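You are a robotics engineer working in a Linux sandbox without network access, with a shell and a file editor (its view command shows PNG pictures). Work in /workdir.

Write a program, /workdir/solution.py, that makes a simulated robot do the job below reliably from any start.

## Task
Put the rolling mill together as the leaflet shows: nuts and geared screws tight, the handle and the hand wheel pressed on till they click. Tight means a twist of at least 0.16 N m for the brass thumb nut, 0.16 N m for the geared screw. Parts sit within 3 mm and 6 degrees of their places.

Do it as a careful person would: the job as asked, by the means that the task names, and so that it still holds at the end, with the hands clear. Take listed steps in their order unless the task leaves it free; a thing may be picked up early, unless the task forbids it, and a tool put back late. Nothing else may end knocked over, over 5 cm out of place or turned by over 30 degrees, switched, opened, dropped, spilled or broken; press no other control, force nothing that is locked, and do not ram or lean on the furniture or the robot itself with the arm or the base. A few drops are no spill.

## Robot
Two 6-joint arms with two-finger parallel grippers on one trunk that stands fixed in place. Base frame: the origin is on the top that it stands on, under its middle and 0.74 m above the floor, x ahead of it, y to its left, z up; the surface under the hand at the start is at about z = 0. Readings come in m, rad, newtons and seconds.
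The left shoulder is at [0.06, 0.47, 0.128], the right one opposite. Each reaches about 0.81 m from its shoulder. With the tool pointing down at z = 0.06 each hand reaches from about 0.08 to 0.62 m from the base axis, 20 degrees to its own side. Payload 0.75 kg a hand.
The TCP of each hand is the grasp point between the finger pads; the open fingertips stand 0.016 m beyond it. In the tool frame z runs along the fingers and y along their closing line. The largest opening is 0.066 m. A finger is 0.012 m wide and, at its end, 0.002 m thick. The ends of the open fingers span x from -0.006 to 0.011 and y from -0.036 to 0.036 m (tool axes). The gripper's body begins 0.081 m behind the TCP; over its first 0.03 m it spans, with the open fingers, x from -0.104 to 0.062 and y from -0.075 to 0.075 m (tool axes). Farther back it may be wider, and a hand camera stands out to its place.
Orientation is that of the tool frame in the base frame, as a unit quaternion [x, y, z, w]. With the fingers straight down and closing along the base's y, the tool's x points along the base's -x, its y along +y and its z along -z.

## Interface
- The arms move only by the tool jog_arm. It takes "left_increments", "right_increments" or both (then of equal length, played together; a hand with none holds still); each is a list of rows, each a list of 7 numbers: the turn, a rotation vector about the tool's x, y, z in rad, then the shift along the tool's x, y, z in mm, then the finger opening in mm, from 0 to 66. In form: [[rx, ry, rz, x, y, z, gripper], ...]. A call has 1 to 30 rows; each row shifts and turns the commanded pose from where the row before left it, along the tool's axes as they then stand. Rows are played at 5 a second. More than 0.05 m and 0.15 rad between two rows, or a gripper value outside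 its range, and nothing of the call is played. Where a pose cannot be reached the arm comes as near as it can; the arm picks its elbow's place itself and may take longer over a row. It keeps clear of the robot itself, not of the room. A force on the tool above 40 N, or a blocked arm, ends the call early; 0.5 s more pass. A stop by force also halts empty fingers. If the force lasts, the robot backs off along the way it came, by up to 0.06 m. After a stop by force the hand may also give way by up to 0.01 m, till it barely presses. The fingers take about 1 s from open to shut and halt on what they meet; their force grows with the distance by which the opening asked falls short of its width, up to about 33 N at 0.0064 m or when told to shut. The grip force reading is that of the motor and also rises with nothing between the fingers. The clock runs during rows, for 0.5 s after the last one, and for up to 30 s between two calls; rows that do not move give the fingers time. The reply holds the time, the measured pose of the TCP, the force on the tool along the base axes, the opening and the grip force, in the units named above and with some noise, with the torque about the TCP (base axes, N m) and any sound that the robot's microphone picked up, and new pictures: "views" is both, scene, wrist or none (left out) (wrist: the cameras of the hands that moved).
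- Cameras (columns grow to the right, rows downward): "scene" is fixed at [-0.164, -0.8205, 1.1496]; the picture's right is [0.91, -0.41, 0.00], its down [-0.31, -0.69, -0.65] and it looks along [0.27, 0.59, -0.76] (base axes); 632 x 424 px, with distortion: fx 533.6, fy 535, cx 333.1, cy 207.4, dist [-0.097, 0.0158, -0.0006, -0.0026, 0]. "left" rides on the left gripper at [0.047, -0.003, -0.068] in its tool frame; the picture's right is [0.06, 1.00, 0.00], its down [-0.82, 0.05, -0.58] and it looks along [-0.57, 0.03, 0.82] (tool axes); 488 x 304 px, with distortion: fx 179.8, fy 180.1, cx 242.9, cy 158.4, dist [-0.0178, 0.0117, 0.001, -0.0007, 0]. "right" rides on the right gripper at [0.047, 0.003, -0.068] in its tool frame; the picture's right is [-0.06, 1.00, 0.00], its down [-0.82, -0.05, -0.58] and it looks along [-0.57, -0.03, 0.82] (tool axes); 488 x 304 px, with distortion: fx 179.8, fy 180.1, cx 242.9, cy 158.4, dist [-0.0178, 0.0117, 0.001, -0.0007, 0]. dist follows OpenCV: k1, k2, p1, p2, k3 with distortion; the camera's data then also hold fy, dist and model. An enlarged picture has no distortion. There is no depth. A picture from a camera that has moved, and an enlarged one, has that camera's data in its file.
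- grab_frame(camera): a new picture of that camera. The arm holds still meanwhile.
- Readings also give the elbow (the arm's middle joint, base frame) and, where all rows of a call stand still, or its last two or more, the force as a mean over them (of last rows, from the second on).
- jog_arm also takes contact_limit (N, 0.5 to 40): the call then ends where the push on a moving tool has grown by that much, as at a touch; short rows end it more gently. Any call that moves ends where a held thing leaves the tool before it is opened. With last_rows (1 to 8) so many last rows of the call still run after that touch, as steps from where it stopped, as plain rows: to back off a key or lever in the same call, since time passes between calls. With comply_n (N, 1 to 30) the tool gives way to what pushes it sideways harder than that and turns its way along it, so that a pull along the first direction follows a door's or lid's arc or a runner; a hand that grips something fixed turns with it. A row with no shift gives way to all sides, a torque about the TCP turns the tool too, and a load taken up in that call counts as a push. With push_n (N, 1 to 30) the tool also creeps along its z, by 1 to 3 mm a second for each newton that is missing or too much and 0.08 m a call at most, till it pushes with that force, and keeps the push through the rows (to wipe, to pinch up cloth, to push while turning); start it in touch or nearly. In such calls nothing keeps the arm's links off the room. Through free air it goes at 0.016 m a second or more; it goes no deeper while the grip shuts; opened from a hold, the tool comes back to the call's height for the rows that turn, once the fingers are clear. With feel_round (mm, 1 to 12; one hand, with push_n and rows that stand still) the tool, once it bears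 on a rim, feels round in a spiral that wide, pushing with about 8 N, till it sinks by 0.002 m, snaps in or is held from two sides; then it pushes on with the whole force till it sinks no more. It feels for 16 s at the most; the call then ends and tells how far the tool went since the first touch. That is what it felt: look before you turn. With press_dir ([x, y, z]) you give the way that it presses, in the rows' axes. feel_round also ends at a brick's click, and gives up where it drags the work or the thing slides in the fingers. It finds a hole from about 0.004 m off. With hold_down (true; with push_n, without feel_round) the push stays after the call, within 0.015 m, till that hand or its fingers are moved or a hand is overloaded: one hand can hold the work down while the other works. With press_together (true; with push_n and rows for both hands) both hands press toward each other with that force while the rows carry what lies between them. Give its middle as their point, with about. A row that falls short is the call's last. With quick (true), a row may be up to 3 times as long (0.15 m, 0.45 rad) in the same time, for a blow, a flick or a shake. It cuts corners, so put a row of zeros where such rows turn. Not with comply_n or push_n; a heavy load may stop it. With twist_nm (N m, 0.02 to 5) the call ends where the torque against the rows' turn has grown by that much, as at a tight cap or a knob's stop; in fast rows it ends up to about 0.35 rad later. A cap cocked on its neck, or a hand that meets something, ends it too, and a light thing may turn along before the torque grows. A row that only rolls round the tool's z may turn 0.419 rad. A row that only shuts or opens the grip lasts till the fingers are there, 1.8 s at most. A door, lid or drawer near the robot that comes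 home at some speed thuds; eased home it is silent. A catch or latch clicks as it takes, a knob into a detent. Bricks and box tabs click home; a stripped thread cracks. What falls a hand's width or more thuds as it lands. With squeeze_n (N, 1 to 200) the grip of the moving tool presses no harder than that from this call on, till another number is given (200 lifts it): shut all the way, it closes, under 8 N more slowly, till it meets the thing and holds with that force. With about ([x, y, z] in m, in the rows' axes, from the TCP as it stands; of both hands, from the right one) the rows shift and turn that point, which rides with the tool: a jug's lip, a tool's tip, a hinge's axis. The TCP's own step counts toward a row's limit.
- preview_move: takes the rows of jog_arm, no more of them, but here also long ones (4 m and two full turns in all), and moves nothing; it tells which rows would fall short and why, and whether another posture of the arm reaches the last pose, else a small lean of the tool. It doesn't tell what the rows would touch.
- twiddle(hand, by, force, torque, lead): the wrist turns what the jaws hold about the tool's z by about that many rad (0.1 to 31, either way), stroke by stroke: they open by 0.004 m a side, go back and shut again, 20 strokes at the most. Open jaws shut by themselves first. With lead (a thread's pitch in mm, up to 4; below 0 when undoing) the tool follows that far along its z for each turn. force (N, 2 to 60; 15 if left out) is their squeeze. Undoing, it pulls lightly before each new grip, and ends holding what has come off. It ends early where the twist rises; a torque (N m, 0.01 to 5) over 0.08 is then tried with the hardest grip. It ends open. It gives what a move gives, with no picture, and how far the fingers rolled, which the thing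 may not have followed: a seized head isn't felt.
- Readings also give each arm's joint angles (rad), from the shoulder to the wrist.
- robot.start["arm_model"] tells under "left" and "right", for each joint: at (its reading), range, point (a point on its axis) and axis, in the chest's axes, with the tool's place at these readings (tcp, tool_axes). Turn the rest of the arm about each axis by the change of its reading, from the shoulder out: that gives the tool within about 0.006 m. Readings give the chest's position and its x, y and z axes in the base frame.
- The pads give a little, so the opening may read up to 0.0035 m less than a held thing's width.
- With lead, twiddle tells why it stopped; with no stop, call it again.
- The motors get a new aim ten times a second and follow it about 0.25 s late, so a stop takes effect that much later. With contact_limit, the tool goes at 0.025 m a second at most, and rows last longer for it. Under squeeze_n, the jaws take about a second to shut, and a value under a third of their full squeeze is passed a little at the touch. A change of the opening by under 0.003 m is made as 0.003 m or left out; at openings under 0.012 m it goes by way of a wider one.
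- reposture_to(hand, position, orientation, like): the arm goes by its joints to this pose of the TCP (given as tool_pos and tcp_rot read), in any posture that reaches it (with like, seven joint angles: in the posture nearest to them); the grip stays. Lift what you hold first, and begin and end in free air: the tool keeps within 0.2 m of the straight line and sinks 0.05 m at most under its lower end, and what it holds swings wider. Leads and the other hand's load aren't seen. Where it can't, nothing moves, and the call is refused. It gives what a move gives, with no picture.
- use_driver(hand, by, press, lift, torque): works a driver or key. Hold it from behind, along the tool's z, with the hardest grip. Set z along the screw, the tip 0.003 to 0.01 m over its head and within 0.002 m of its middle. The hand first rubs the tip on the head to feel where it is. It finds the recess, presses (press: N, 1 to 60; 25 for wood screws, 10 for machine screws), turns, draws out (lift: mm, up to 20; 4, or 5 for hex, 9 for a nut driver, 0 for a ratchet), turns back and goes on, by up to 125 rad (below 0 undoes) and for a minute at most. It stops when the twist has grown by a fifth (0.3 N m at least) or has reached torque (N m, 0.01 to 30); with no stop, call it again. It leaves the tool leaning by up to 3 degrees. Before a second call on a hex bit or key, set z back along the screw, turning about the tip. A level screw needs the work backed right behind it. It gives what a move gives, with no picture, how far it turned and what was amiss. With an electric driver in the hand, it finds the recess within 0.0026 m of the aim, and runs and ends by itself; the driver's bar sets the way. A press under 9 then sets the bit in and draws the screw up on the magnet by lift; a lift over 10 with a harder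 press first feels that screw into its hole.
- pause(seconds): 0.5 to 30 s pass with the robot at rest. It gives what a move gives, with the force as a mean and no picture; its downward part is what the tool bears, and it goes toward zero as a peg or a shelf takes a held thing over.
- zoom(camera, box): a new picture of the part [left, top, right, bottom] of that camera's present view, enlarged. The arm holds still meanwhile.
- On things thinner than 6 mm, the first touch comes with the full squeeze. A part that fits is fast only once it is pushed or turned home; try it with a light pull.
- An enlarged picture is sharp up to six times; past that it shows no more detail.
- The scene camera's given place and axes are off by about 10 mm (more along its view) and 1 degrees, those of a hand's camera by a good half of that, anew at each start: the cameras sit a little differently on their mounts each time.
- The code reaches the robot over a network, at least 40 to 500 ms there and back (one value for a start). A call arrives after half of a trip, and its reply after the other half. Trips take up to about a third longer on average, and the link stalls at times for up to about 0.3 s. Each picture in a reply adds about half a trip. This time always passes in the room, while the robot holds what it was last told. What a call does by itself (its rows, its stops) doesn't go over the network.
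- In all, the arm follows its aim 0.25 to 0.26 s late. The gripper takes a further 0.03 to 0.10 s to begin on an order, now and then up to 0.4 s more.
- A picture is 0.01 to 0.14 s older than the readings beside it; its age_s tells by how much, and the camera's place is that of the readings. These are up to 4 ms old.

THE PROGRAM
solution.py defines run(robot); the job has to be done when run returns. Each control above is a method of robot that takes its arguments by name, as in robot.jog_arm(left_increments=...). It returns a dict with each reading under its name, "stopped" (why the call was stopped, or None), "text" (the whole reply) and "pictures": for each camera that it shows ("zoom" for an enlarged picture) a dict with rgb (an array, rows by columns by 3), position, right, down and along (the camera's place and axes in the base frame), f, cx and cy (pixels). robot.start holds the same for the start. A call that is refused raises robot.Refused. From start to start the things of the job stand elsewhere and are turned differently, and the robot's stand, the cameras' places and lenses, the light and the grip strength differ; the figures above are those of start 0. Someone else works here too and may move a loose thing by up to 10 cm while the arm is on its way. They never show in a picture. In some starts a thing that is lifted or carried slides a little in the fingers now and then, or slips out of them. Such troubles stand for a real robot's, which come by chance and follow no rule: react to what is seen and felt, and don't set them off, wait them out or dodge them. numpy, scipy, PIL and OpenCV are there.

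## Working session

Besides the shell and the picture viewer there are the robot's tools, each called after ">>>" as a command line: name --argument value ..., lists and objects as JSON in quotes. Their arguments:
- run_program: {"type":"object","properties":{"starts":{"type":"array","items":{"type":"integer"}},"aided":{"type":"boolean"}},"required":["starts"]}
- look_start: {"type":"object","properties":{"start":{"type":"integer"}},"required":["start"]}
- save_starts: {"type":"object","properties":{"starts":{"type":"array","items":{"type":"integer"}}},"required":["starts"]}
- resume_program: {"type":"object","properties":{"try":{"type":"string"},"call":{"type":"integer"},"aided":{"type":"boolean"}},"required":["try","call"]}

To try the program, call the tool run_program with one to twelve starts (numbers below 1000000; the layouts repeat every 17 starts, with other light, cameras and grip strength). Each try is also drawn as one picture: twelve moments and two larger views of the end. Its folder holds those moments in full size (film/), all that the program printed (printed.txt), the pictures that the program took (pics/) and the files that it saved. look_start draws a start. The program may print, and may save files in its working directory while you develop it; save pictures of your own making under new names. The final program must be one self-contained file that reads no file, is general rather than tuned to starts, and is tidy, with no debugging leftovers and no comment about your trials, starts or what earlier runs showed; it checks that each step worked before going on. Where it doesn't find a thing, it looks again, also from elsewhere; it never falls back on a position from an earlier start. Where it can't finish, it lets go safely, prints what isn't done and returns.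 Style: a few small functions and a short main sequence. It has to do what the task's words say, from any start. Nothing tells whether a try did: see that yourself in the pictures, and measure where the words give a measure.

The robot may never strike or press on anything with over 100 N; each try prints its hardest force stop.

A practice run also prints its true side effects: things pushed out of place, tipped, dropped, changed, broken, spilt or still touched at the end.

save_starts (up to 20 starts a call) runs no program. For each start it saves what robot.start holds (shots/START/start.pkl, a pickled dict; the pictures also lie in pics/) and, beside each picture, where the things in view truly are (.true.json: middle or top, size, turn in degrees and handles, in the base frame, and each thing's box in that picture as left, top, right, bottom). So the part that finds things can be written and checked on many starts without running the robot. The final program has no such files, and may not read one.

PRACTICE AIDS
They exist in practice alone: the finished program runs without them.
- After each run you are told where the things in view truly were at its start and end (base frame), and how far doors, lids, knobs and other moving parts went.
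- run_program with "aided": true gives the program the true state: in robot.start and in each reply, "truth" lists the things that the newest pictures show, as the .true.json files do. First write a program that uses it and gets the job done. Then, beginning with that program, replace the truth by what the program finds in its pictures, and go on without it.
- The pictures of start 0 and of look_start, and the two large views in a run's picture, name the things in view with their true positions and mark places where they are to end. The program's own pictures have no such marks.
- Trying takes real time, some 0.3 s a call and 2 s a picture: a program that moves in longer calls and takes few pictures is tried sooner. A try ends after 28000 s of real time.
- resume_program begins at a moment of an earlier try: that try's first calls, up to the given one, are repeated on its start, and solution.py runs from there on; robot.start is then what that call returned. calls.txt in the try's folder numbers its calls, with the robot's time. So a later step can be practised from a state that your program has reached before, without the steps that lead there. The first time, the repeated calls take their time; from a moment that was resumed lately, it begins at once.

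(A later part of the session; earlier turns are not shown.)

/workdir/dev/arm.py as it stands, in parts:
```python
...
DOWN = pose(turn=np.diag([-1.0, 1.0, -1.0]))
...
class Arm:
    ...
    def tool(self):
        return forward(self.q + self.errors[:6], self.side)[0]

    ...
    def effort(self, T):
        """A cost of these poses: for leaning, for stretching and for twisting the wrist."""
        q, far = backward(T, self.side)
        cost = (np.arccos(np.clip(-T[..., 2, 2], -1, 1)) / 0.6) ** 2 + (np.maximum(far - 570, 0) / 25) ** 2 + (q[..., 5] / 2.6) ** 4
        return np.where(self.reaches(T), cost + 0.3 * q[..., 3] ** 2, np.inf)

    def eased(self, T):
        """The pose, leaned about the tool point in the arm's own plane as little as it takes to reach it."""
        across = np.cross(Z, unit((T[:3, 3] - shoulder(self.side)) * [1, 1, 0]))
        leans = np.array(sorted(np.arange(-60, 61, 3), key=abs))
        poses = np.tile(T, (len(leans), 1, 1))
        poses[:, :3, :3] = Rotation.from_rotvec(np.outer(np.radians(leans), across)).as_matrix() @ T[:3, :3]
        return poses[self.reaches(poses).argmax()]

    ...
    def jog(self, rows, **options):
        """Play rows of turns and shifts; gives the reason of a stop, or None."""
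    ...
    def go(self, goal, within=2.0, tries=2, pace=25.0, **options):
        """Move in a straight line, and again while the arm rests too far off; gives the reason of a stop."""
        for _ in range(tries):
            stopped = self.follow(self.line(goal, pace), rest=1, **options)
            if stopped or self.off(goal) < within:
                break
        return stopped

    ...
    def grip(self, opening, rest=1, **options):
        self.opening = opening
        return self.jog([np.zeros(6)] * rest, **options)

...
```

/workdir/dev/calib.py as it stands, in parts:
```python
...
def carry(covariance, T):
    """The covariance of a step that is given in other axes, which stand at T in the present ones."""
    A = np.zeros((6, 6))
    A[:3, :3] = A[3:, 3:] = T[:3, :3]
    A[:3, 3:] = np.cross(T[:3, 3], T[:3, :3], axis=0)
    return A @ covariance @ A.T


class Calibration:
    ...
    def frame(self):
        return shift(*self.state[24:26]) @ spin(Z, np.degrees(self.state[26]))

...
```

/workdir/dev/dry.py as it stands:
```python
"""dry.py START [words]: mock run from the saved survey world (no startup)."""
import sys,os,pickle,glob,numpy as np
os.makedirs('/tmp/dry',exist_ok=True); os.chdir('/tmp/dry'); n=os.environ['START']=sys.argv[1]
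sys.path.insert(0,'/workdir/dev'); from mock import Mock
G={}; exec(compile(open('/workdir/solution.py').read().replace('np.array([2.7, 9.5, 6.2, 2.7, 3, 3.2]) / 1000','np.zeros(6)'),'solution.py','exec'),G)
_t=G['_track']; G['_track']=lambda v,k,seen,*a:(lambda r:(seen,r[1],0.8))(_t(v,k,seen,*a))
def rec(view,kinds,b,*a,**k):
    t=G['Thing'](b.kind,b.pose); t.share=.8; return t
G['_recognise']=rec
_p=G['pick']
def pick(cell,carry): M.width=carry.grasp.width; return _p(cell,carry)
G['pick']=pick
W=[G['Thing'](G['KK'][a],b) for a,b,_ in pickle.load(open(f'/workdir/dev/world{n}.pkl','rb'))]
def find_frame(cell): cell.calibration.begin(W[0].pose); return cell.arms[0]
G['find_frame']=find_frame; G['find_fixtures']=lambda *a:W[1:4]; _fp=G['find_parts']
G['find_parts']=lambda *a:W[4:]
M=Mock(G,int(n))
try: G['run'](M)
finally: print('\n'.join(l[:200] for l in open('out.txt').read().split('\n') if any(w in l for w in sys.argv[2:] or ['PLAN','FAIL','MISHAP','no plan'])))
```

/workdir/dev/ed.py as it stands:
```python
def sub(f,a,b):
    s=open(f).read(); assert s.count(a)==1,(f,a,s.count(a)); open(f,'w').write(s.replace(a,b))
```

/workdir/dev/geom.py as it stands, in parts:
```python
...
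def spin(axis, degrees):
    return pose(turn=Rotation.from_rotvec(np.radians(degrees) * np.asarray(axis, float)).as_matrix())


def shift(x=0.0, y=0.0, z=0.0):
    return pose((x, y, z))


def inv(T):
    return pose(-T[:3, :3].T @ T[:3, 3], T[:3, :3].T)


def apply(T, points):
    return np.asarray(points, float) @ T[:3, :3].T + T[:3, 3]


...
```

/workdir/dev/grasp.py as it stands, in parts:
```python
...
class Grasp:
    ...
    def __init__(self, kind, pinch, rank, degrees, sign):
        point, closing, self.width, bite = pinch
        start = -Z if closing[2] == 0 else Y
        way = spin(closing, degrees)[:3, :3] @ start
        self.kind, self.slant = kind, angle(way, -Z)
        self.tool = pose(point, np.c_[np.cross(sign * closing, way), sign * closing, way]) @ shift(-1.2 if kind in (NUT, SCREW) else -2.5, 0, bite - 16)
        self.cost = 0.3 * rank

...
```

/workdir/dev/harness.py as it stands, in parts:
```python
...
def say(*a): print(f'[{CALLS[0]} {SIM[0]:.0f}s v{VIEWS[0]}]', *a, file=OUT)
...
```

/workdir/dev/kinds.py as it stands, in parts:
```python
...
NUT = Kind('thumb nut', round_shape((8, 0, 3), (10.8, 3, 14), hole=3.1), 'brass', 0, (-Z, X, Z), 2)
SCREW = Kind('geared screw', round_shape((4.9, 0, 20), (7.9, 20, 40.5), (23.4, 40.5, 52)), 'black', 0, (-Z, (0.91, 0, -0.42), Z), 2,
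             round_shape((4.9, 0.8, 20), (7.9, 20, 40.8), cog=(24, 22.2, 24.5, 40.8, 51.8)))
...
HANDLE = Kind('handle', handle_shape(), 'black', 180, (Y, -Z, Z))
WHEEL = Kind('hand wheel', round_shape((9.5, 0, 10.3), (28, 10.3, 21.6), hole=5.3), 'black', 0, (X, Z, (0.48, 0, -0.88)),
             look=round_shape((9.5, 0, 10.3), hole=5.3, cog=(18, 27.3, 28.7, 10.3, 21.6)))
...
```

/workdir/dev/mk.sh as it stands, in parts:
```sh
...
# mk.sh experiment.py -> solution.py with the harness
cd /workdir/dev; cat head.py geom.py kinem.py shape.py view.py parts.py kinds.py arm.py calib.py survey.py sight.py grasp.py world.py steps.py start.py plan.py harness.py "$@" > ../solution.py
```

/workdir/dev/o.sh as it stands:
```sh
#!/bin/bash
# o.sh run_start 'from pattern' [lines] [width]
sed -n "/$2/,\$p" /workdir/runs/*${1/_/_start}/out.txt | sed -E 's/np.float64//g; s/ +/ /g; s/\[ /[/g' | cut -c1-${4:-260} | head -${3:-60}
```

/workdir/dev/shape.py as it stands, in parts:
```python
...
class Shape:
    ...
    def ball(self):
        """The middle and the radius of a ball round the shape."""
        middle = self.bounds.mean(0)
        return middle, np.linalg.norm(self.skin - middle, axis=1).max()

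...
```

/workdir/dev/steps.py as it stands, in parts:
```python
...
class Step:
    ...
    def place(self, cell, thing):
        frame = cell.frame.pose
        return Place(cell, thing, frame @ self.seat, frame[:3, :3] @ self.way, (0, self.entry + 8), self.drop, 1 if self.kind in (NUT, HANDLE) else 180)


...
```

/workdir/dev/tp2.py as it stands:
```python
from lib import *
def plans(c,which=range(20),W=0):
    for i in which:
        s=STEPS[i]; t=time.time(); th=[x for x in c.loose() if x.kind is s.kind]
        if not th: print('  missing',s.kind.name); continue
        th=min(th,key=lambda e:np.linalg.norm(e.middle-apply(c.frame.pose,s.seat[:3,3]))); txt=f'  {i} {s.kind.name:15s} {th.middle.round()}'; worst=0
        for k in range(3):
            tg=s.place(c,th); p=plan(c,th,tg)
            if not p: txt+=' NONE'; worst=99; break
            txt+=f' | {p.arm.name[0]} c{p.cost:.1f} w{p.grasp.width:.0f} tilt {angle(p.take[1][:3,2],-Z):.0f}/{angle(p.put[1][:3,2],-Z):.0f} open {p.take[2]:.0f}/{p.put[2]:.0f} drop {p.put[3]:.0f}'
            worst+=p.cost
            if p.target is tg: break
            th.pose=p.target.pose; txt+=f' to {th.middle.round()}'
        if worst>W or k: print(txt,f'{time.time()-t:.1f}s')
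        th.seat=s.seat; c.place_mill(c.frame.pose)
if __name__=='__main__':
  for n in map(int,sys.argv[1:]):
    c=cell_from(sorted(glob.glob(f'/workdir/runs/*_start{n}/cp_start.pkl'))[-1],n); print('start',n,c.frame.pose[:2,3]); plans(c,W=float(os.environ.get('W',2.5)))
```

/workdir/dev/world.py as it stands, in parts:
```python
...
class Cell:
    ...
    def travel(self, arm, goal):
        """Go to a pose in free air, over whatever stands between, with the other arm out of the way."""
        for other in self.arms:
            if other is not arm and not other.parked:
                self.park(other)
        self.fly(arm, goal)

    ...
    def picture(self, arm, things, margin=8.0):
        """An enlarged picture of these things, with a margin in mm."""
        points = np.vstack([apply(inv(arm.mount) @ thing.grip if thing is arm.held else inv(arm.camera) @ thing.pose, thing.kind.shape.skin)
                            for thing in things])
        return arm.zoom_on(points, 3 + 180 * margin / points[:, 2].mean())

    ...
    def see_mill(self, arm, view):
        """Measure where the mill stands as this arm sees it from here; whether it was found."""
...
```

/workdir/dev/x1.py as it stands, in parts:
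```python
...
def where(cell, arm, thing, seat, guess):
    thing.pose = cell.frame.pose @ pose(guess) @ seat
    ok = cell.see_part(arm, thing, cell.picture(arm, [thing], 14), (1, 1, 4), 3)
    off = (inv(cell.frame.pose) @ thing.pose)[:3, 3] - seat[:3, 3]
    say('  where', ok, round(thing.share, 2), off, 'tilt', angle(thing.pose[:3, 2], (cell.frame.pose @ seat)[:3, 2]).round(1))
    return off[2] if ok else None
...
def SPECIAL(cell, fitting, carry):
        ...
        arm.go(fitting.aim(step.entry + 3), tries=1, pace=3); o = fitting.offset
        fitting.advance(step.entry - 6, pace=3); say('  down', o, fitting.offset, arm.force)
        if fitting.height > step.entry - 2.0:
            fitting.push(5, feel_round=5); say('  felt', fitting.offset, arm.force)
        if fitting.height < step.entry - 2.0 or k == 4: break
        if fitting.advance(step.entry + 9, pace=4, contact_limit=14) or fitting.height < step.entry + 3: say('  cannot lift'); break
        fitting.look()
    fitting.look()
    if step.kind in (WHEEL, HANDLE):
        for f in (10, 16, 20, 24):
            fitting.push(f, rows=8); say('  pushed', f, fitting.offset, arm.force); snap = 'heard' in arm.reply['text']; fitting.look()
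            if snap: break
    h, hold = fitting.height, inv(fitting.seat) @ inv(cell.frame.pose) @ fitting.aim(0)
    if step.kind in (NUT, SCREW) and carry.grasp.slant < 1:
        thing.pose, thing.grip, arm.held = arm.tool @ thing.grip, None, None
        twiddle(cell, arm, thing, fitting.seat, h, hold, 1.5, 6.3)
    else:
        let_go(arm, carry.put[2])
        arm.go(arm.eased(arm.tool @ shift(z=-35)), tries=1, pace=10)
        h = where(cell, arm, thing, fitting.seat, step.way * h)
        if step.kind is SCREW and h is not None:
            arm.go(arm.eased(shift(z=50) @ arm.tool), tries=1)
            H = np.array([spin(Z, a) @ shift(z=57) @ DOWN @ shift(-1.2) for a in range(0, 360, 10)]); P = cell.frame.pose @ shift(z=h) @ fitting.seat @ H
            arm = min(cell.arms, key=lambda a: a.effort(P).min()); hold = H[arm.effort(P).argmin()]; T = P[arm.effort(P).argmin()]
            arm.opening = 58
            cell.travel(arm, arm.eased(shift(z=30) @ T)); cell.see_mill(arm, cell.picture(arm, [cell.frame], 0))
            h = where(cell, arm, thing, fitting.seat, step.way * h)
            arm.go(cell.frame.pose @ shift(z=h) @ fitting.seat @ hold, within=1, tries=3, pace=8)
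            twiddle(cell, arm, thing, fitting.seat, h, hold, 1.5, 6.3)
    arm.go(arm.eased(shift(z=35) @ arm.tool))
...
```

```bash
cd /workdir/dev; python3 - <<'E'
from ed import sub
sub('steps.py',"1 if self.kind in (NUT, HANDLE) else 180","1 if self.kind is NUT else 180")
sub('grasp.py',"self.cost = 0.3 * rank","self.cost = 0.3 * rank + 0.05 * max(0, -apply(inv(self.tool), kind.shape.ball[0])[0])")
sub('x1.py',"""    if step.kind in (WHEEL, HANDLE):
        for f""","""    if step.kind is WHEEL or step.kind is HANDLE and carry.grasp.slant < 1:
        for f""")
sub('x1.py',"""        if step.kind is SCREW and h is not None:
""","""        if step.kind is HANDLE and h is not None and carry.grasp.slant > 1:
            arm.go(arm.eased(shift(z=50) @ arm.tool), tries=1)
            H = np.array([spin(Z, a) @ shift(z=25.5 + 16) @ DOWN @ shift(-4) for a in range(0, 360, 10)]); P = cell.frame.pose @ shift(z=h) @ fitting.seat @ H
            arm = min(cell.arms, key=lambda a: a.effort(P).min()); T = P[arm.effort(P).argmin()]; hold = H[arm.effort(P).argmin()]
            arm.opening = 40
            cell.travel(arm, arm.eased(shift(z=25) @ T)); cell.see_mill(arm, cell.picture(arm, [cell.frame], 0))
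            h = where(cell, arm, thing, fitting.seat, step.way * h)
            arm.grip(0); arm.go(cell.frame.pose @ shift(z=h + 4) @ fitting.seat @ hold, pace=8)
            for f in (10, 16, 20, 25, 30):
                z = arm.tool[2, 3]; arm.jog([np.zeros(6)] * 8, push_n=f); say('  pushed', f, round(arm.tool[2, 3] - z, 1), arm.force)
                if 'heard' in arm.reply['text']: break
            arm.go(arm.eased(shift(z=20) @ arm.tool)); arm.grip(40)
        if step.kind is SCREW and h is not None:
""")
E
./mk.sh x1.py; python3 tp2.py 0 4 7 9 | grep -E "handle|screw|start"; for s in 7 9; do python3 dry.py $s PLAN FAIL MISH Error line 2>&1 | tail -8; done
```

```text
start 0 [277.15  49.89]
  18 handle          [174.  -2.   9.] | l c10.8 w17 tilt 8/97 open 33/33 drop 3 1.5s
start 4 [315.93 -14.17]
  18 handle          [ 335. -454.    8.] | r c7.0 w17 tilt 15/75 open 33/33 drop 3 0.6s
start 7 [304.44  39.47]
  18 handle          [ 182. -169.   14.] | r c6.5 w17 tilt 12/75 open 33/33 drop 3 0.3s
start 9 [313.26  46.39]
  18 handle          [ 377. -381.    8.] | r c10.6 w12 tilt 0/90 open 28/28 drop 5 1.6s
[107 0s v41] ll(cell, STEPS[k]): say('FAILED', k); break
  File "solution.py", line 1764, in install
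  File "solution.py", line 1708, in insert
  File "solution.py", line 1941, in SPECIAL
  File "solution.py", line 1876, in twiddle
  File "solution.py", line 1788, in call
AttributeError: 'Mock' object has no attribute 'twiddle'
[107 0s v41] MISHAP 'Mock' object has no attribute 'twiddle'
[0 0s v0] PLAN bridge [ 430. -176.   29.] right 1.1 w 16.1 tilt 15 15 drop 0.0 direct
[21 0s v7] PLAN brass gear [ 521. -327.   15.] right 1.1 w 17.6 tilt 15 15 drop 0.0 direct
[41 0s v14] PLAN handle [ 377. -381.    8.] right 10.6 w 11.8 tilt 0 90 drop 5.0 direct
```

>>> run_program --starts '[0,4,7,9]'

```text
start 0: the program ran to its end; ended at 517 s after 168 calls; force stops 0; side effects: none; picture: runs/019_start0/film.png
truly, at the start (base frame, m): mill frame middle [0.279, 0.048, 0.073], turned -95.0 degrees; short bronze bearing middle [0.15, 0.169, 0.011], turned 75.0 degrees; tall bronze bearing middle [0.424, -0.039, 0.018], turned -80.0 degrees; black pressure block middle [0.142, 0.228, 0.009], turned -108.0 degrees; short bronze bearing middle [0.188, 0.521, 0.011], turned 25.0 degrees; tall bronze bearing middle [0.406, 0.106, 0.018], turned 41.0 degrees; black pressure block middle [0.522, 0.302, 0.009], turned 99.0 degrees; plain roller middle [0.383, 0.304, 0.032], turned -180.0 degrees; grooved roller middle [0.445, 0.317, 0.032], turned -180.0 degrees; gear guard middle [0.276, 0.413, 0.058], turned -90.0 degrees; feed table middle [0.374, -0.431, 0.033], turned -95.0 degrees; red bridge middle [0.432, -0.157, 0.03], turned -90.0 degrees; mill washer middle [0.281, -0.197, 0.018], turned -90.0 degrees; mill washer middle [0.239, -0.197, 0.018], turned -90.0 degrees; brass gear middle [0.142, -0.237, 0.015], turned 160.0 degrees; brass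 thumb nut middle [0.276, -0.239, 0.016], turned -83.0 degrees
truly, at the end (base frame, m): mill frame middle [0.28, 0.048, 0.073], turned -95.0 degrees; short bronze bearing middle [0.15, 0.169, 0.011], turned 75.0 degrees; tall bronze bearing middle [0.45, 0.027, 0.018], turned -71.0 degrees; black pressure block middle [0.142, 0.228, 0.009], turned -108.0 degrees; short bronze bearing middle [0.188, 0.521, 0.011], turned 25.0 degrees; tall bronze bearing middle [0.406, 0.106, 0.018], turned 41.0 degrees; black pressure block middle [0.522, 0.302, 0.009], turned 99.0 degrees; plain roller middle [0.383, 0.304, 0.032], turned -180.0 degrees; grooved roller middle [0.445, 0.317, 0.032], turned -180.0 degrees; gear guard middle [0.276, 0.413, 0.058], turned -90.0 degrees; feed table middle [0.374, -0.431, 0.033], turned -95.0 degrees; red bridge middle [0.28, 0.048, 0.139], turned -96.0 degrees; mill washer middle [0.302, -0.003, 0.129], turned 13.0 degrees; brass gear middle [0.142, -0.237, 0.015], turned 160.0 degrees; brass thumb nut middle [0.276, -0.239, 0.016], turned -83.0 degrees; geared screw middle [0.403, -0.269, 0.035], turned 8.0 degrees

start 4: the program ran to its end; ended at 513 s after 256 calls; force stops 27, the hardest at 53 N; side effects: none; picture: runs/019_start4/film.png
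truly, at the start (base frame, m): mill frame middle [0.318, -0.011, 0.073], turned -87.0 degrees; short bronze bearing middle [0.189, 0.006, 0.011], turned 175.0 degrees; tall bronze bearing middle [0.523, 0.285, 0.018], turned -22.0 degrees; black pressure block middle [0.461, 0.074, 0.009], turned -126.0 degrees; short bronze bearing middle [0.438, -0.02, 0.011], turned -103.0 degrees; tall bronze bearing middle [0.106, 0.028, 0.018], turned 87.0 degrees; black pressure block middle [0.202, 0.48, 0.009], turned 161.0 degrees; plain roller middle [0.383, 0.254, 0.032], turned -180.0 degrees; grooved roller middle [0.445, 0.267, 0.032], turned -180.0 degrees; gear guard middle [0.276, 0.363, 0.058], turned -90.0 degrees; feed table middle [0.577, -0.306, 0.033], turned 28.0 degrees; red bridge middle [0.429, -0.225, 0.03], turned -90.0 degrees; brass gear middle [0.119, -0.233, 0.015], turned 7.0 degrees; brass thumb nut middle [0.426, -0.099, 0.007], turned 145.0 degrees; geared screw middle [0.246, -0.458, 0.026], turned 105.0 degrees; brass thumb nut middle [0.406, -0.499, 0.007], turned -135.0 degrees
truly, at the end (base frame, m): mill frame middle [0.318, -0.011, 0.073], turned -87.0 degrees; tall bronze bearing middle [0.322, -0.059, 0.074], turned 93.0 degrees; black pressure block middle [0.315, 0.037, 0.111], turned -87.0 degrees; short bronze bearing middle [0.321, -0.059, 0.045], turned -87.0 degrees; tall bronze bearing middle [0.315, 0.038, 0.074], turned 94.0 degrees; black pressure block middle [0.271, 0.541, 0.009], turned 127.0 degrees; plain roller middle [0.319, -0.017, 0.057], turned -176.0 degrees; grooved roller middle [0.318, -0.003, 0.09], turned -176.0 degrees; gear guard middle [0.276, 0.363, 0.058], turned -90.0 degrees; feed table middle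 [0.577, -0.306, 0.033], turned 28.0 degrees; red bridge middle [0.429, -0.225, 0.03], turned -90.0 degrees; mill washer middle [0.278, -0.265, 0.018], turned -90.0 degrees; mill washer middle [0.236, -0.265, 0.018], turned -90.0 degrees; brass gear middle [0.119, -0.233, 0.015], turned 7.0 degrees; brass thumb nut middle [0.426, -0.099, 0.007], turned 145.0 degrees; geared screw middle [0.246, -0.458, 0.026], turned 105.0 degrees

start 7: the program ran to its end; ended at 221 s after 115 calls; force stops 0; side effects: none; picture: runs/019_start7/film.png
truly, at the start (base frame, m): mill frame middle [0.304, 0.04, 0.073], turned -90.0 degrees; short bronze bearing middle [0.519, 0.322, 0.011], turned 150.0 degrees; tall bronze bearing middle [0.168, -0.023, 0.018], turned 37.0 degrees; black pressure block middle [0.221, 0.317, 0.018], turned -5.0 degrees; short bronze bearing middle [0.109, 0.132, 0.011], turned -130.0 degrees; tall bronze bearing middle [0.452, 0.104, 0.018], turned 3.0 degrees; black pressure block middle [0.283, 0.532, 0.009], turned -10.0 degrees; plain roller middle [0.381, 0.29, 0.032], turned 180.0 degrees; grooved roller middle [0.443, 0.303, 0.032], turned 180.0 degrees; gear guard middle [0.274, 0.4, 0.058], turned -90.0 degrees; feed table middle [0.412, -0.44, 0.033], turned -172.0 degrees; red bridge middle [0.429, -0.175, 0.03], turned -90.0 degrees; mill washer middle [0.278, -0.215, 0.018], turned -90.0 degrees; mill washer middle [0.236, -0.215, 0.018], turned -90.0 degrees; brass gear middle [0.253, -0.403, 0.015], turned 86.0 degrees; brass thumb nut middle [0.093, -0.225, 0.007], turned -140.0 degrees
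truly, at the end (base frame, m): mill frame middle [0.304, 0.04, 0.073], turned -90.0 degrees; short bronze bearing middle [0.519, 0.322, 0.011], turned 150.0 degrees; tall bronze bearing middle [0.168, -0.023, 0.018], turned 37.0 degrees; black pressure block middle [0.221, 0.317, 0.018], turned -5.0 degrees; short bronze bearing middle [0.109, 0.132, 0.011], turned -130.0 degrees; tall bronze bearing middle [0.452, 0.104, 0.018], turned 3.0 degrees; black pressure block middle [0.283, 0.532, 0.009], turned -10.0 degrees; plain roller middle [0.381, 0.29, 0.032], turned 180.0 degrees; grooved roller middle [0.443, 0.303, 0.032], turned 180.0 degrees; gear guard middle [0.274, 0.4, 0.058], turned -90.0 degrees; feed table middle [0.412, -0.44, 0.033], turned -172.0 degrees; red bridge middle [0.304, 0.04, 0.139], turned -91.0 degrees; mill washer middle [0.278, -0.215, 0.018], turned -90.0 degrees; mill washer middle [0.236, -0.215, 0.018], turned -90.0 degrees; brass gear middle [0.253, -0.403, 0.015], turned 86.0 degrees; brass thumb nut middle [0.093, -0.225, 0.007], turned -140.0 degrees

start 9: the program ran to its end; ended at 319 s after 133 calls; force stops 0; side effects: none; picture: runs/019_start9/film.png
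truly, at the start (base frame, m): mill frame middle [0.311, 0.046, 0.073], turned -90.0 degrees; short bronze bearing middle [0.193, -0.018, 0.011], turned 145.0 degrees; tall bronze bearing middle [0.425, 0.429, 0.027], turned 73.0 degrees; black pressure block middle [0.412, 0.075, 0.009], turned 130.0 degrees; short bronze bearing middle [0.205, 0.125, 0.011], turned 173.0 degrees; tall bronze bearing middle [0.422, 0.0, 0.018], turned 84.0 degrees; black pressure block middle [0.277, 0.529, 0.009], turned -3.0 degrees; plain roller middle [0.383, 0.304, 0.032], turned -180.0 degrees; grooved roller middle [0.445, 0.317, 0.032], turned -180.0 degrees; gear guard middle [0.276, 0.413, 0.058], turned -90.0 degrees; feed table middle [0.575, -0.252, 0.033], turned -31.0 degrees; red bridge middle [0.429, -0.175, 0.03], turned -90.0 degrees; mill washer middle [0.278, -0.215, 0.018], turned -90.0 degrees; mill washer middle [0.236, -0.215, 0.018], turned -90.0 degrees; brass gear middle [0.521, -0.325, 0.015], turned 177.0 degrees; brass thumb nut middle [0.412, -0.054, 0.007], turned -43.0 degrees
truly, at the end (base frame, m): mill frame middle [0.311, 0.046, 0.073], turned -90.0 degrees; short bronze bearing middle [0.193, -0.018, 0.011], turned 145.0 degrees; tall bronze bearing middle [0.425, 0.429, 0.027], turned 73.0 degrees; black pressure block middle [0.412, 0.075, 0.009], turned 130.0 degrees; short bronze bearing middle [0.205, 0.125, 0.011], turned 173.0 degrees; tall bronze bearing middle [0.422, 0.0, 0.018], turned 84.0 degrees; black pressure block middle [0.277, 0.529, 0.009], turned -3.0 degrees; plain roller middle [0.383, 0.304, 0.032], turned -180.0 degrees; grooved roller middle [0.445, 0.317, 0.032], turned -180.0 degrees; gear guard middle [0.276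, 0.413, 0.058], turned -90.0 degrees; feed table middle [0.575, -0.252, 0.033], turned -31.0 degrees; red bridge middle [0.311, 0.047, 0.139], turned -90.0 degrees; mill washer middle [0.278, -0.215, 0.018], turned -90.0 degrees; brass gear middle [0.311, 0.047, 0.165], turned -133.0 degrees; brass thumb nut middle [0.412, -0.054, 0.007], turned -43.0 degrees; geared screw middle [0.301, -0.161, 0.035], turned 7.0 degrees
```

```bash
cd /workdir/dev; ./o.sh 019_7 'PLAN geared' 75 230
```

```text
[23 38s v7] PLAN geared screw [344. -223. 38.] right 1.2 w 46.6 tilt 22 23 drop 14.0 direct
[25 43s v8] identify geared screw ('geared screw', 0.81, array([0.45, 0.84, 0.47]), 0)
[28 48s v9] at part 0.8 [-0.1 -0.8 -1.6 0.2 -0.3 0.1] [-0.6 0.1 0.6]
[29 50s v9] gripped 45.9 of 46.6 force 28.3
[31 51s v10] in hand True 0.72 45.9 [-0.1 -0.5 1.2 -0.2 0.1 -0. ]
[36 61s v12] look (True, True) mill 0.82 [0.2 -0.3 0.8 0.1 0. -0. ] load 0.7 [0. 0.3 0.2 0.1 0. 0. ] [1.48 1.18 21.38]
[37 63s v12] near [1.77 -0.16 18.39] 0.67
[38 64s v12] trim [0.57 -0.89 17.8 ] 0.28
[39 66s v12] trim [-2.22 1.48 21.97] 0.8
[39 66s v12] checkpoint special
[41 69s v12] TRIAL 0 [-1.61 1.12 23.07] down [0.93 -0.36 12.07] [4.7 9.2 0.3]
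[44 71s v14] look (True, True) mill 0.82 [-0. 0.1 -0.2 0. 0. 0. ] load 0.72 [0. 0. 0.1 -0.1 -0. -0. ] [0.5 -0.59 33.89]
[46 76s v14] TRIAL 1 [0.67 -0.05 23.72] down [0.64 0.05 12.5 ] [3.5 5.2 0.5]
[49 79s v16] look (True, True) mill 0.81 [0.3 0. 0.3 0.1 -0. -0. ] load 0.71 [-0.1 0. 0. -0. 0. 0. ] [0.08 0.14 26.94]
[51 83s v16] TRIAL 2 [-1.29 -2.98 19.26] down [-2.49 -2.66 19.26] [2.6 7.3 4. ]
[52 88s v16] > jog_arm the right tool went since the first touch: [0.0032, -0.0008, -0.0089] stopped in row 2 (right hand): it sank and bears again, or is held from two sides; the commanded pose is now the measured one
[52 88s v16] FELT 3 [-2.38 1.12 10.17] [-0.4 -0.2 1.2]
[55 90s v18] look (True, True) mill 0.91 [-0.5 0. -0.1 -0.1 -0. -0.1] load 0.71 [-0. 1.4 0. 1.7 0. -0. ] [1.18 -0.29 28.23]
[57 95s v18] TRIAL 3 [-0.81 -1.26 24.32] down [0.58 -0.51 10.29] [2.6 5.7 1.8]
[60 98s v20] look (True, True) mill 0.89 [-0. 0.2 -0.1 0.1 0. 0. ] load 0.69 [0.1 -1.3 0. -1.6 -0. -0. ] [-1.4 0.48 29.76]
[62 102s v20] TRIAL 4 [0.08 1.32 21.5 ] down [-0.47 0.52 10.66] [2.5 5.4 1.9]
[65 104s v22] look (True, True) mill 0.91 [0. -0.2 0.2 -0.1 0. -0. ] load 0.71 [0. 0.2 -0. 0.2 -0.1 -0. ] [0.35 -0.6 31.22]
[67 108s v22] TRIAL 5 [1.26 -1. 14.36] down [1.3 -0.66 13.82] [-1.9 -3. -4. ]
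[70 110s v24] look (True, True) mill 0.93 [0. -0. -0.1 0. 0. 0.1] load 0.69 [0. 0. -0. 0. -0. -0.] [-1.58 0.34 33.96]
[72 115s v24] TRIAL 6 [-1.69 0.55 19.26] down [0.65 0.2 16.05] [2. 5.6 -0.3]
[75 117s v26] look (True, True) mill 0.92 [0.1 0.4 0.1 0. -0. -0. ] load 0.7 [-0. -0. -0. -0. 0. -0.] [0.55 -0.75 32.52]
[77 122s v26] TRIAL 7 [0.67 -1.57 18.47] down [0.26 -0.42 10.42] [-0.2 0.3 1.6]
[80 124s v28] look (True, True) mill 0.88 [0.2 -0.6 -0.1 0. 0. -0. ] load 0.7 [0. -0.9 -0. -1.1 -0. -0. ] [-0.54 0.25 27.86]
[82 128s v28] TRIAL 8 [-0.16 -1.59 22.49] down [-0.18 0.36 10.32] [3.6 6.8 4.2]
[85 131s v30] look (True, True) mill 0.83 [-0. 0.4 -0. 0. 0. -0. ] load 0.69 [0. -0.9 -0. -1. -0. 0. ] [-0.38 -0. 22.62]
[87 135s v30] TRIAL 9 [0.39 -0.99 23.31] down [-0.22 -0.61 14.48] [2.2 5.3 0.2]
[90 137s v32] look (True, True) mill 0.81 [0.1 -0.2 0. -0. -0. 0. ] load 0.67 [0. -0. -0. -0. -0. -0.] [0.51 1.54 25.97]
[92 141s v32] TRIAL 10 [-0.18 2.19 19.36] down [-0.56 2.38 19.29] [3.5 5.5 4.7]
[93 146s v32] > jog_arm the right tool went since the first touch: [-0.002, -0.0012, -0.0091] stopped in row 2 (right hand): it sank and bears again, or is held from two sides; the commanded pose is now the measured one
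[93 146s v32] FELT 3 [-1.34 0.71 10.26] [0.6 1.5 0.1]
[96 148s v34] look (True, True) mill 0.91 [-0.2 0.3 -0.1 0. -0. 0.2] load 0.71 [0. -0.5 0. -0.4 -0.1 0. ] [0.66 0.52 25.06]
[98 152s v34] TRIAL 11 [0.22 1.37 19.55] down [-1.01 0.94 18.58] [1.4 2.4 3.6]
[99 156s v34] > jog_arm the right tool went since the first touch: [-0.0005, -0.0008, -0.008] stopped in row 2 (right hand): it sank and bears again, or is held from two sides; the commanded pose is now the measured one
[99 156s v34] FELT 3 [-0.93 0.92 10.4 ] [-0.2 -2.3 -0.8]
[100 158s v34] cannot lift [1.28 -0.35 21.43] [-3.9 -7.7 -4.2]
[102 158s v36] look (True, True) mill 0.89 [0.3 -0. -0. -0. -0. -0.2] load 0.71 [0.1 -0.6 -0. -0.8 -0. 0. ] [0.5 -0.33 21.47]
[105 163s v37] where True 0.81 [0.33 -0.33 10.67] tilt 0.2
[110 173s v39] where True 0.78 [-0.47 -0.6 10.89] tilt 0.8
[112 221s v39] > twiddle fingers rolled: 6.301 strokes: 4
[112 221s v39] twiddled dz 0.26 w 66.1 [0.6 0.4 -0.3] q5 -0.14 [0.0, -0.01, 0.02]
[112 221s v39] seat @ hold, pace=8)
 ~~~~~~^^^^^^^^^^^^^^^^^^^^^^^^^^^^^^^^^^^^^^^^^^^^^^^^^^^^^^^^^^^^^^^^^^
 File "solution.py", line 749, in go
 stopped = self.follow(self.line(goal, pace), rest=1, **options)
 File "solution.py", line 734, in follow
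 stopped = self.jog(self.rows(path) + [np.zeros(6)] * rest, **options)
 File "solution.py", line 726, in jog
 self.note(self.robot.jog_arm(**{self.name + '_increments': rows[first:first + 30]}, **options))
 ~~~~~~~~~~~~~~~~~~^^^^^^^^^^^^^^^^^^^^^^^^^^^^^^^^^^^^^^^^^^^^^^^^^^^^^^^^^^^^^^^^^^
 File "solution.py", line 1788, in call
 r = getattr(s.robot, name)(**k); CALLS[0] += 1
 ~~~~~~~~~~~~^^
Refused: 66.10000000000001 is not a number from 0 to 66

[112 221s v39] MISHAP 66.10000000000001 is not a number from 0 to 66
[112 221s v39] checkpoint mishap
```

```bash
cd /workdir/dev; ./o.sh 019_0 'PLAN washer' 140 210 | grep -v -E "trim|near|look \(True, True|gripped|at part" | sed 's/; the commanded.*//' | head -70; echo; ./o.sh 019_9 'PLAN brass' 140 210 | grep -v -E "trim|near|look \(True, True|gripped|at part" | sed 's/; the commanded.*//'| head -50
```

```text
[42 83s v12] PLAN washer [237. -196. 18.] right 3.1 w 18 tilt 23 23 drop 7.0 direct
[44 92s v13] identify washer ('washer', 0.84, array([-0.13, 0.67, -0.15]), 1)
[46 95s v14] MISHAP the washer is not where it was [227. -193. 52.]
[52 106s v16] search 0 [('washer', [237.0, -196.0, 18.0], (1.0), 0)]
[52 106s v16] PLAN washer [237. -196. 18.] right 3.2 w 18 tilt 23 23 drop 7.0 direct
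[54 114s v17] identify washer ('washer', 0.86, array([0.17, 0.68, -0.14]), 1)
[60 123s v19] in hand True 0.93 16.6 [-0.2 -1. 0.7 0.5 0.4 0. ]
[69 142s v21] down [-2.73 1.12 16.9 ] entry 18 [1.1 1.3 7.1]
[70 147s v21] > jog_arm the right tool went since the first touch: [-0.0015, -0.0013, -0.0108] stopped in row 2 (right hand): it sank and bears again, or is held from two sides
[70 147s v21] felt [-1.46 -0.17 6. ] [-2.1 -2.4 0.6]
[75 152s v23] confirm True 0.66 [0.57 -0.96 -0.06] 0.4
[75 152s v23] checkpoint 11
[75 152s v23] cpu 7.4
[75 152s v23] PLAN washer [279. -197. 18.] right 1.6 w 18 tilt 0 0 drop 3.0 direct
[77 162s v24] identify washer ('washer', 0.87, array([-0.99, -0.02, -0.02]), 179)
[83 171s v26] in hand True 0.88 16.9 [-0. 0.8 -0.3 -1.3 0.3 -0. ]
[93 191s v28] down [0.4 0.52 16.13] entry 18 [3.6 7. 7. ]
[94 197s v28] > jog_arm the right tool went since the first touch: [-0.0014, 0.0014, -0.0131] stopped in row 2 (right hand): it sank and bears again, or is held from two sides
[94 197s v28] felt [-0.95 -1.29 3.22] [1.1 4.3 4.3]
[99 204s v30] confirm True 1.0 [0.27 -0.39 -0.44] 0.6
[99 204s v30] checkpoint 12
[99 204s v30] cpu 4.1
[99 204s v30] PLAN thumb nut [395. 18. 7.] left 0.7 w 21.6 tilt 0 0 drop 10.0 direct
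[103 219s v31] identify thumb nut ('thumb nut', 0.63, array([0.33, 0.07, 0.34]), 1)
[111 231s v33] in hand True 0.58 20.9 [0.2 0.3 0.3 0.6 -0.2 -0. ]
[118 246s v35] checkpoint special
[120 250s v35] TRIAL 0 [-1.26 -0.48 16.36] down [0.23 0.02 13.4 ] [0.6 0.3 2.6]
[125 258s v37] TRIAL 1 [0.05 1.08 21.55] down [1.54 0.08 17.23] [0.2 0.2 12.7]
[126 262s v37] > jog_arm the left tool went since the first touch: [0.0001, 0.0016, -0.01] stopped in row 2 (left hand): it sank and bears again, or is held from two sides
[126 262s v37] FELT 3 [-0.26 -0.05 7.41] [1.1 -0.9 1.5]
[127 263s v37] > jog_arm stopped in row 3 (left hand): the force on the tool changed by as much as was asked
[127 263s v37] cannot lift [0.15 0.18 7.39] [-0.4 1.4 4.1]
[130 314s v39] > twiddle fingers rolled: 6.301 strokes: 4
[130 314s v39] twiddled dz -7.03 w 65.9 [-1.8 0.7 -0.2] q5 -0.03 [-0.09, -0.03, -0.03]
[134 318s v41] where True 0.68 [-0.36 -0.13 6.05] tilt 0.5
[136 323s v41] regrip [0. 0.5 1. -0.1 -0.2 -0. ]
[137 362s v41] > twiddle fingers rolled: 6.301 strokes: 4
[137 362s v41] twiddled dz -5.4 w 54.4 [-1. 0.9 -1.4] q5 -0.01 [-0.02, -0.02, 0.03]
[141 365s v43] where True 0.78 [-0.93 0.33 4.91] tilt 0.6
[144 371s v43] regrip [-0.3 -0.7 1.1 0. 0. 0.2]
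[145 420s v43] > twiddle fingers rolled: 6.301 strokes: 4
[145 420s v43] twiddled dz -4.7 w 65.5 [0. -1.1 1.1] q5 -0.17 [-0.01, -0.07, 0.0]
[149 424s v45] where True 0.71 [-0.51 -0.34 3.26] tilt 0.8
[151 428s v45] regrip [-0.2 0.4 0.8 0. 0.1 0.2]
[152 467s v45] > twiddle fingers rolled: 6.301 strokes: 4
[152 467s v45] twiddled dz -3.69 w 53.6 [-0.9 0.9 -0.4] q5 -0.16 [-0.01, 0.03, -0.01]
[156 471s v47] where True 0.74 [-0.37 -0.2 2.75] tilt 1.4
[157 474s v47] regrip [0.1 -0.1 1.6 0. 0. -0.2]
[158 501s v47] > twiddle fingers rolled: 2.618 strokes: 2 stopped: the grip shut on nothing
[158 501s v47] twiddled dz -7.87 w 20.2 [-3.7 4.2 -2.4] q5 0.5 [0.13, -0.05, -0.05]
[162 506s v49] where True 0.81 [0.55 5.09 15.94] tilt 3.3
[165 513s v49] regrip [-0.3 -2.8 -13.9 0.2 -2.3 0.5]
[166 516s v49] > twiddle fingers rolled: 0.0 strokes: 0 stopped: the jaws are shut, and hold nothing
[166 516s v49] twiddled dz 1.87 w 0.0 [1.5 -1.9 -0.8] q5 -0.04 [0.03, 0.04, 0.02]
[166 516s v49] Traceback (most recent call last):
 File "solution.py", line 1857, in work
 if not install(cell, STEPS[k]): say('FAILED', k); break
 ~~~~~~~^^^^^^^^^^^^^^^^
 File "solution.py", line 1764, in install
 elif confirm(cell, carry.arm, thing, insert(cell, carry, step)):
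 ~~~~~~^^^^^^^^^^^^^^^^^^^
 File "solution.py", line 1708, in insert
 return SPECIAL(cell, fitting, carry)
 File "solution.py", line 1916, in SPECIAL
 twiddle(cell, arm, thing, fitting.seat, h, hold, 1.5, 6.3)
 ~~~~~~~^^^^^^^^^^^^^^^^^^^^^^^^^^^^^^^^^^^^^^^^^^^^^^^^^^^
 File "solution.py", line 1879, in twiddle
 if arm.width < 10: raise RuntimeError('gone')
 ^^^^^^^^^^^^^^^^^^^^^^^^^^
RuntimeError: gone

[25 42s v7] PLAN brass gear [521. -327. 15.] right 1.1 w 17.6 tilt 15 15 drop 0.0 direct
[27 48s v8] identify brass gear ('brass gear', 0.79, array([-0.4 , 0.89, -0.01]), 0)
[34 58s v10] in hand True 0.76 17.1 [-0. -0.2 -0.1 -0.2 -0.1 0. ]
[43 75s v12] down [0.65 -0.07 2.02] entry 10 [4.4 9.4 0.1]
[44 76s v12] lower [1.16 -0.01 5.32] to 0.0 [-2.4 -6.6 -3.8]
[45 78s v12] lower [-0.27 -0.39 0.22] to 0.0 [-0.4 1.8 9.8]
[50 84s v14] confirm True 0.8 [-0.03 -0.06 0.09] 0.3
[50 84s v14] checkpoint 17
[50 84s v14] cpu 2.3
[50 84s v14] PLAN handle [377. -381. 8.] right 10.7 w 11.8 tilt 0 90 drop 5.0 direct
[52 94s v15] identify handle ('handle', 0.9, array([-0.06, 0.77, -0.02]), 91)
[58 104s v17] in hand True 0.9 10.8 [0.5 -1. 0. -0.6 0. -1.4]
[66 120s v19] checkpoint special
[68 123s v19] TRIAL 0 [-0.2 2.62 10.67] down [0.52 2.01 10.67] [2.5 2.2 17.3]
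[69 132s v19] > jog_arm the right tool went since the first touch: [-0.001, 0.0001, -0.0068] stopped in row 2 (right hand): it sank and bears again, or is held from two sides
[69 132s v19] FELT 3 [1.54 0.07 2.64] [-1.3 -1.5 0.7]
[72 135s v21] look (False, True) mill 0.4 [0. 0. 0. 0. 0. 0.] load 0.87 [-0.2 -0.8 0.2 -0.5 0.6 0.4] [-1.55 -0.36 20.63]
[74 141s v21] TRIAL 1 [-0.46 0.66 22.9 ] down [-0.22 1.01 11.11] [-0.4 -2. 5.1]
[75 153s v21] > jog_arm the right tool went since the first touch: [-0.0012, 0.0, -0.0085] stopped in row 2 (right hand): it sank and bears again, or is held from two sides
[75 153s v21] FELT 3 [-0.26 -0.58 2.48] [0.3 -1.8 0.5]
[80 162s v23] TRIAL 2 [0.03 -0.13 20.17] down [0.15 -0.7 9.95] [0.1 -1.2 4.2]
[81 164s v23] > jog_arm the right tool went since the first touch: [-0.0005, 0.0004, -0.0075] stopped in row 2 (right hand): it sank and bears again, or is held from two sides
[81 164s v23] FELT 3 [-0.22 -0.93 2.32] [-0.5 -1.6 0.6]
[86 173s v25] TRIAL 3 [-0.47 -0.23 17.13] down [0.65 -0.01 10.75] [-0.4 0.4 1.2]
[87 177s v25] > jog_arm the right tool went since the first touch: [-0.0007, -0.0018, -0.0082] stopped in row 2 (right hand): it sank and bears again, or is held from two sides
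[87 177s v25] FELT 5 [1.97 -0.76 2.65] [-0.4 -2.3 1.4]
[92 185s v27] TRIAL 4 [-2.02 -2.45 15.31] down [-1.36 -1.14 11. ] [0.3 -0.2 1.7]
[93 192s v27] > jog_arm the right tool went since the first touch: [-0.0003, -0.0049, -0.0091] stopped in row 2 (right hand): it sank and bears again, or is held from two sides
[93 192s v27] FELT 5 [3.29 -1.05 2.35] [-0.7 -0.4 1.1]
[98 200s v29] TRIAL 5 [1.22 -0.94 19.88] down [-0.44 -0.57 11.86] [-0.1 -3.3 5.1]
[99 212s v29] > jog_arm the right tool went since the first touch: [-0.0026, 0.0009, -0.0086] stopped in row 2 (right hand): it sank and bears again, or is held from two sides
[99 212s v29] FELT 5 [-0.87 -2.74 3.08] [-0.4 -1.4 1.1]
[104 221s v31] TRIAL 6 [-0.89 0.44 16.58] down [-0.05 -1.53 11.25] [0.4 -1.6 1.7]
[105 226s v31] > jog_arm the right tool went since the first touch: [-0.0002, -0.001, -0.0083] stopped in row 2 (right hand): it sank and bears again, or is held from two sides
[105 226s v31] FELT 8 [0.67 -1.89 3.16] [0.4 -1.2 1.1]
[110 234s v33] TRIAL 7 [-0.47 -0.66 19.55] down [0.85 1.4 12.04] [-0.5 0.3 1.8]
[111 253s v33] > jog_arm the right tool went since the first touch: [-0.0066, 0.0012, -0.0085] stopped in row 2 (right hand): it sank and bears again, or is held from two sides
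[111 253s v33] FELT 8 [0.22 -4.41 3.39] [-1. -1.5 0.9]
[116 261s v35] TRIAL 8 [0.53 1.18 15.08] down [0.38 0.63 13.22] [0.6 -0.4 2. ]
[117 279s v35] > jog_arm the right tool went since the first touch: [-0.0045, 0.0015, -0.0085] stopped in row 2 (right hand): it sank and bears again, or is held from two sides
[117 279s v35] FELT 8 [-0.45 -3.36 4.57] [-0.7 -1.3 0.4]
[122 287s v37] TRIAL 9 [-0.19 1.25 15.65] down [0.63 1.15 12.18] [-0.5 -1.7 1.6]
[123 304s v37] > jog_arm the right tool went since the first touch: [0.0003, -0.005, -0.0005]
[123 304s v37] FELT 3 [5.66 1.62 11.94] [-0.5 -2.9 4.6]
[124 306s v37] cannot lift [3.12 2.25 11.82] [0.5 -3.1 -0.5]
[129 311s v40] where False 0.27 [0. -0. 11.36] tilt 0.0
[133 318s v42] confirm False 0.38 [-0. -0. 0.] 0.0
[133 318s v42] FAILED 18
```

```bash
cd /workdir/dev; ./o.sh 019_4 'PLAN' 400 190 | grep -E "PLAN|MISH|confirm|FAIL|>|search" | sed 's/; the commanded.*//' | head -48
```

```text
[0 0s v0] PLAN short bearing [187. 3. 11.] left 0.8 w 29.2 tilt 8 8 drop 14.0 direct
[26 49s v7] confirm True 0.92 [0.88 0.41 0.43] 1.1
[26 49s v7] PLAN short bearing [436. -24. 11.] right 0.7 w 29.2 tilt 15 15 drop 14.0 direct
[50 102s v14] confirm True 0.77 [0.13 0.25 -0.19] 0.5
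[50 102s v14] PLAN plain roller [382. 251. 32.] left 1.1 w 32 tilt 1 0 drop 0.0 direct
[74 152s v21] confirm True 0.62 [0.86 0.66 -0.12] 0.2
[74 152s v21] PLAN tall bearing [104. 25. 17.] left 0.9 w 29.2 tilt 0 0 drop 0.0 direct
[99 204s v28] confirm True 0.93 [-0.54 -0.17 0.15] 0.7
[99 204s v28] PLAN tall bearing [523. 281. 18.] left 3.8 w 29.2 tilt 30 30 drop 0.0 direct
[122 254s v35] confirm True 0.94 [0.41 -0.36 -0.2 ] 1.0
[122 254s v35] PLAN grooved roller [444. 263. 32.] left 0.1 w 32 tilt 1 0 drop 0.0 direct
[147 301s v42] confirm True 0.63 [-1.52 -0.48 -0.32] 0.6
[147 301s v42] PLAN pressure block [459. 71. 9.] left 1.2 w 29.2 tilt 8 7 drop 9.333333333333334 direct
[172 347s v49] confirm True 0.8 [-0.12 -0.47 5.4 ] 2.4
[172 347s v49] PLAN pressure block [202. 477. 9.] left 1.4 w 44 tilt 0 0 drop 0.0 [170. 0. 0.]
[177 363s v51] MISHAP the pressure block is not where it was [218. 473. 46.]
[183 373s v53] search 0 [('pressure block', [272.0, 539.0, 9.0], (0.76), 0)]
[183 373s v53] PLAN pressure block [272. 539. 9.] left 3.7 w 29.2 tilt 30 30 drop 9.333333333333334 direct
[184 379s v53] > jog_arm stops so far: 1, the hardest at 40 N stopped in row 7 (left hand): the force on the tool passed its limit at 40 N (the readings are from after the stop); the command
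[186 382s v54] > jog_arm stops so far: 2, the hardest at 40 N stopped in row 8 (left hand): the force on the tool passed its limit at 40 N (the readings are from after the stop); the command
[188 386s v55] > jog_arm stops so far: 3, the hardest at 40 N stopped in row 11 (left hand): the force on the tool passed its limit at 40 N (the readings are from after the stop); the comman
[188 386s v55] MISHAP the hand does not get to the pressure block [255. 505. 122.]
[193 394s v56] > jog_arm stops so far: 4, the hardest at 51 N stopped in row 6 (left hand): the force on the tool passed its limit at 51 N (the readings are from after the stop); the command
[194 394s v57] search 0 [('pressure block', [272.0, 539.0, 9.0], (0.57), 0)]
[194 394s v57] PLAN pressure block [272. 539. 9.] left 3.7 w 29.2 tilt 30 30 drop 9.333333333333334 direct
[195 400s v57] > jog_arm stops so far: 5, the hardest at 51 N stopped in row 5 (left hand): the force on the tool passed its limit at 40 N (the readings are from after the stop); the command
[197 403s v58] > jog_arm stops so far: 6, the hardest at 51 N stopped in row 6 (left hand): the force on the tool passed its limit at 40 N (the readings are from after the stop); the command
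[199 407s v59] > jog_arm stops so far: 7, the hardest at 51 N stopped in row 15 (left hand): the force on the tool passed its limit at 40 N (the readings are from after the stop); the comman
[199 407s v59] MISHAP the hand does not get to the pressure block [303. 504. 96.]
[204 415s v60] > jog_arm stops so far: 8, the hardest at 51 N stopped in row 5 (left hand): the force on the tool passed its limit at 48 N (the readings are from after the stop); the command
[205 415s v61] search 0 [('pressure block', [272.0, 539.0, 9.0], (0.74), 0)]
[205 415s v61] PLAN pressure block [272. 539. 9.] left 3.7 w 29.2 tilt 30 30 drop 9.333333333333334 direct
[206 421s v61] > jog_arm stops so far: 9, the hardest at 51 N stopped in row 5 (left hand): the force on the tool passed its limit at 40 N (the readings are from after the stop); the command
[208 424s v62] > jog_arm stops so far: 10, the hardest at 51 N stopped in row 6 (left hand): the force on the tool passed its limit at 40 N (the readings are from after the stop); the comman
[210 428s v63] > jog_arm stops so far: 11, the hardest at 51 N stopped in row 16 (left hand): the force on the tool passed its limit at 40 N (the readings are from after the stop); the comma
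[210 428s v63] MISHAP the hand does not get to the pressure block [301. 503. 80.]
[215 436s v64] > jog_arm stops so far: 12, the hardest at 51 N stopped in row 6 (left hand): the force on the tool passed its limit at 48 N (the readings are from after the stop); the comman
[216 436s v65] search 0 [('pressure block', [272.0, 539.0, 9.0], (0.79), 0)]
[216 436s v65] PLAN pressure block [272. 539. 9.] left 3.7 w 29.2 tilt 30 30 drop 9.333333333333334 direct
[217 443s v65] > jog_arm stops so far: 13, the hardest at 51 N stopped in row 5 (left hand): the force on the tool passed its limit at 40 N (the readings are from after the stop); the comman
[219 446s v66] > jog_arm stops so far: 14, the hardest at 51 N stopped in row 6 (left hand): the force on the tool passed its limit at 40 N (the readings are from after the stop); the comman
[221 450s v67] > jog_arm stops so far: 15, the hardest at 51 N stopped in row 14 (left hand): the force on the tool passed its limit at 40 N (the readings are from after the stop); the comma
[221 450s v67] MISHAP the hand does not get to the pressure block [302. 503. 95.]
[226 457s v68] > jog_arm stops so far: 16, the hardest at 52 N stopped in row 5 (left hand): the force on the tool passed its limit at 52 N (the readings are from after the stop); the comman
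[227 457s v69] search 0 [('pressure block', [272.0, 538.0, 9.0], (0.8), 0)]
[227 457s v69] PLAN pressure block [272. 538. 9.] left 3.7 w 29.2 tilt 30 30 drop 9.333333333333334 direct
[228 464s v69] > jog_arm stops so far: 17, the hardest at 52 N stopped in row 5 (left hand): the force on the tool passed its limit at 40 N (the readings are from after the stop); the comman
[230 467s v70] > jog_arm stops so far: 18, the hardest at 52 N stopped in row 6 (left hand): the force on the tool passed its limit at 40 N (the readings are from after the stop); the comman
```

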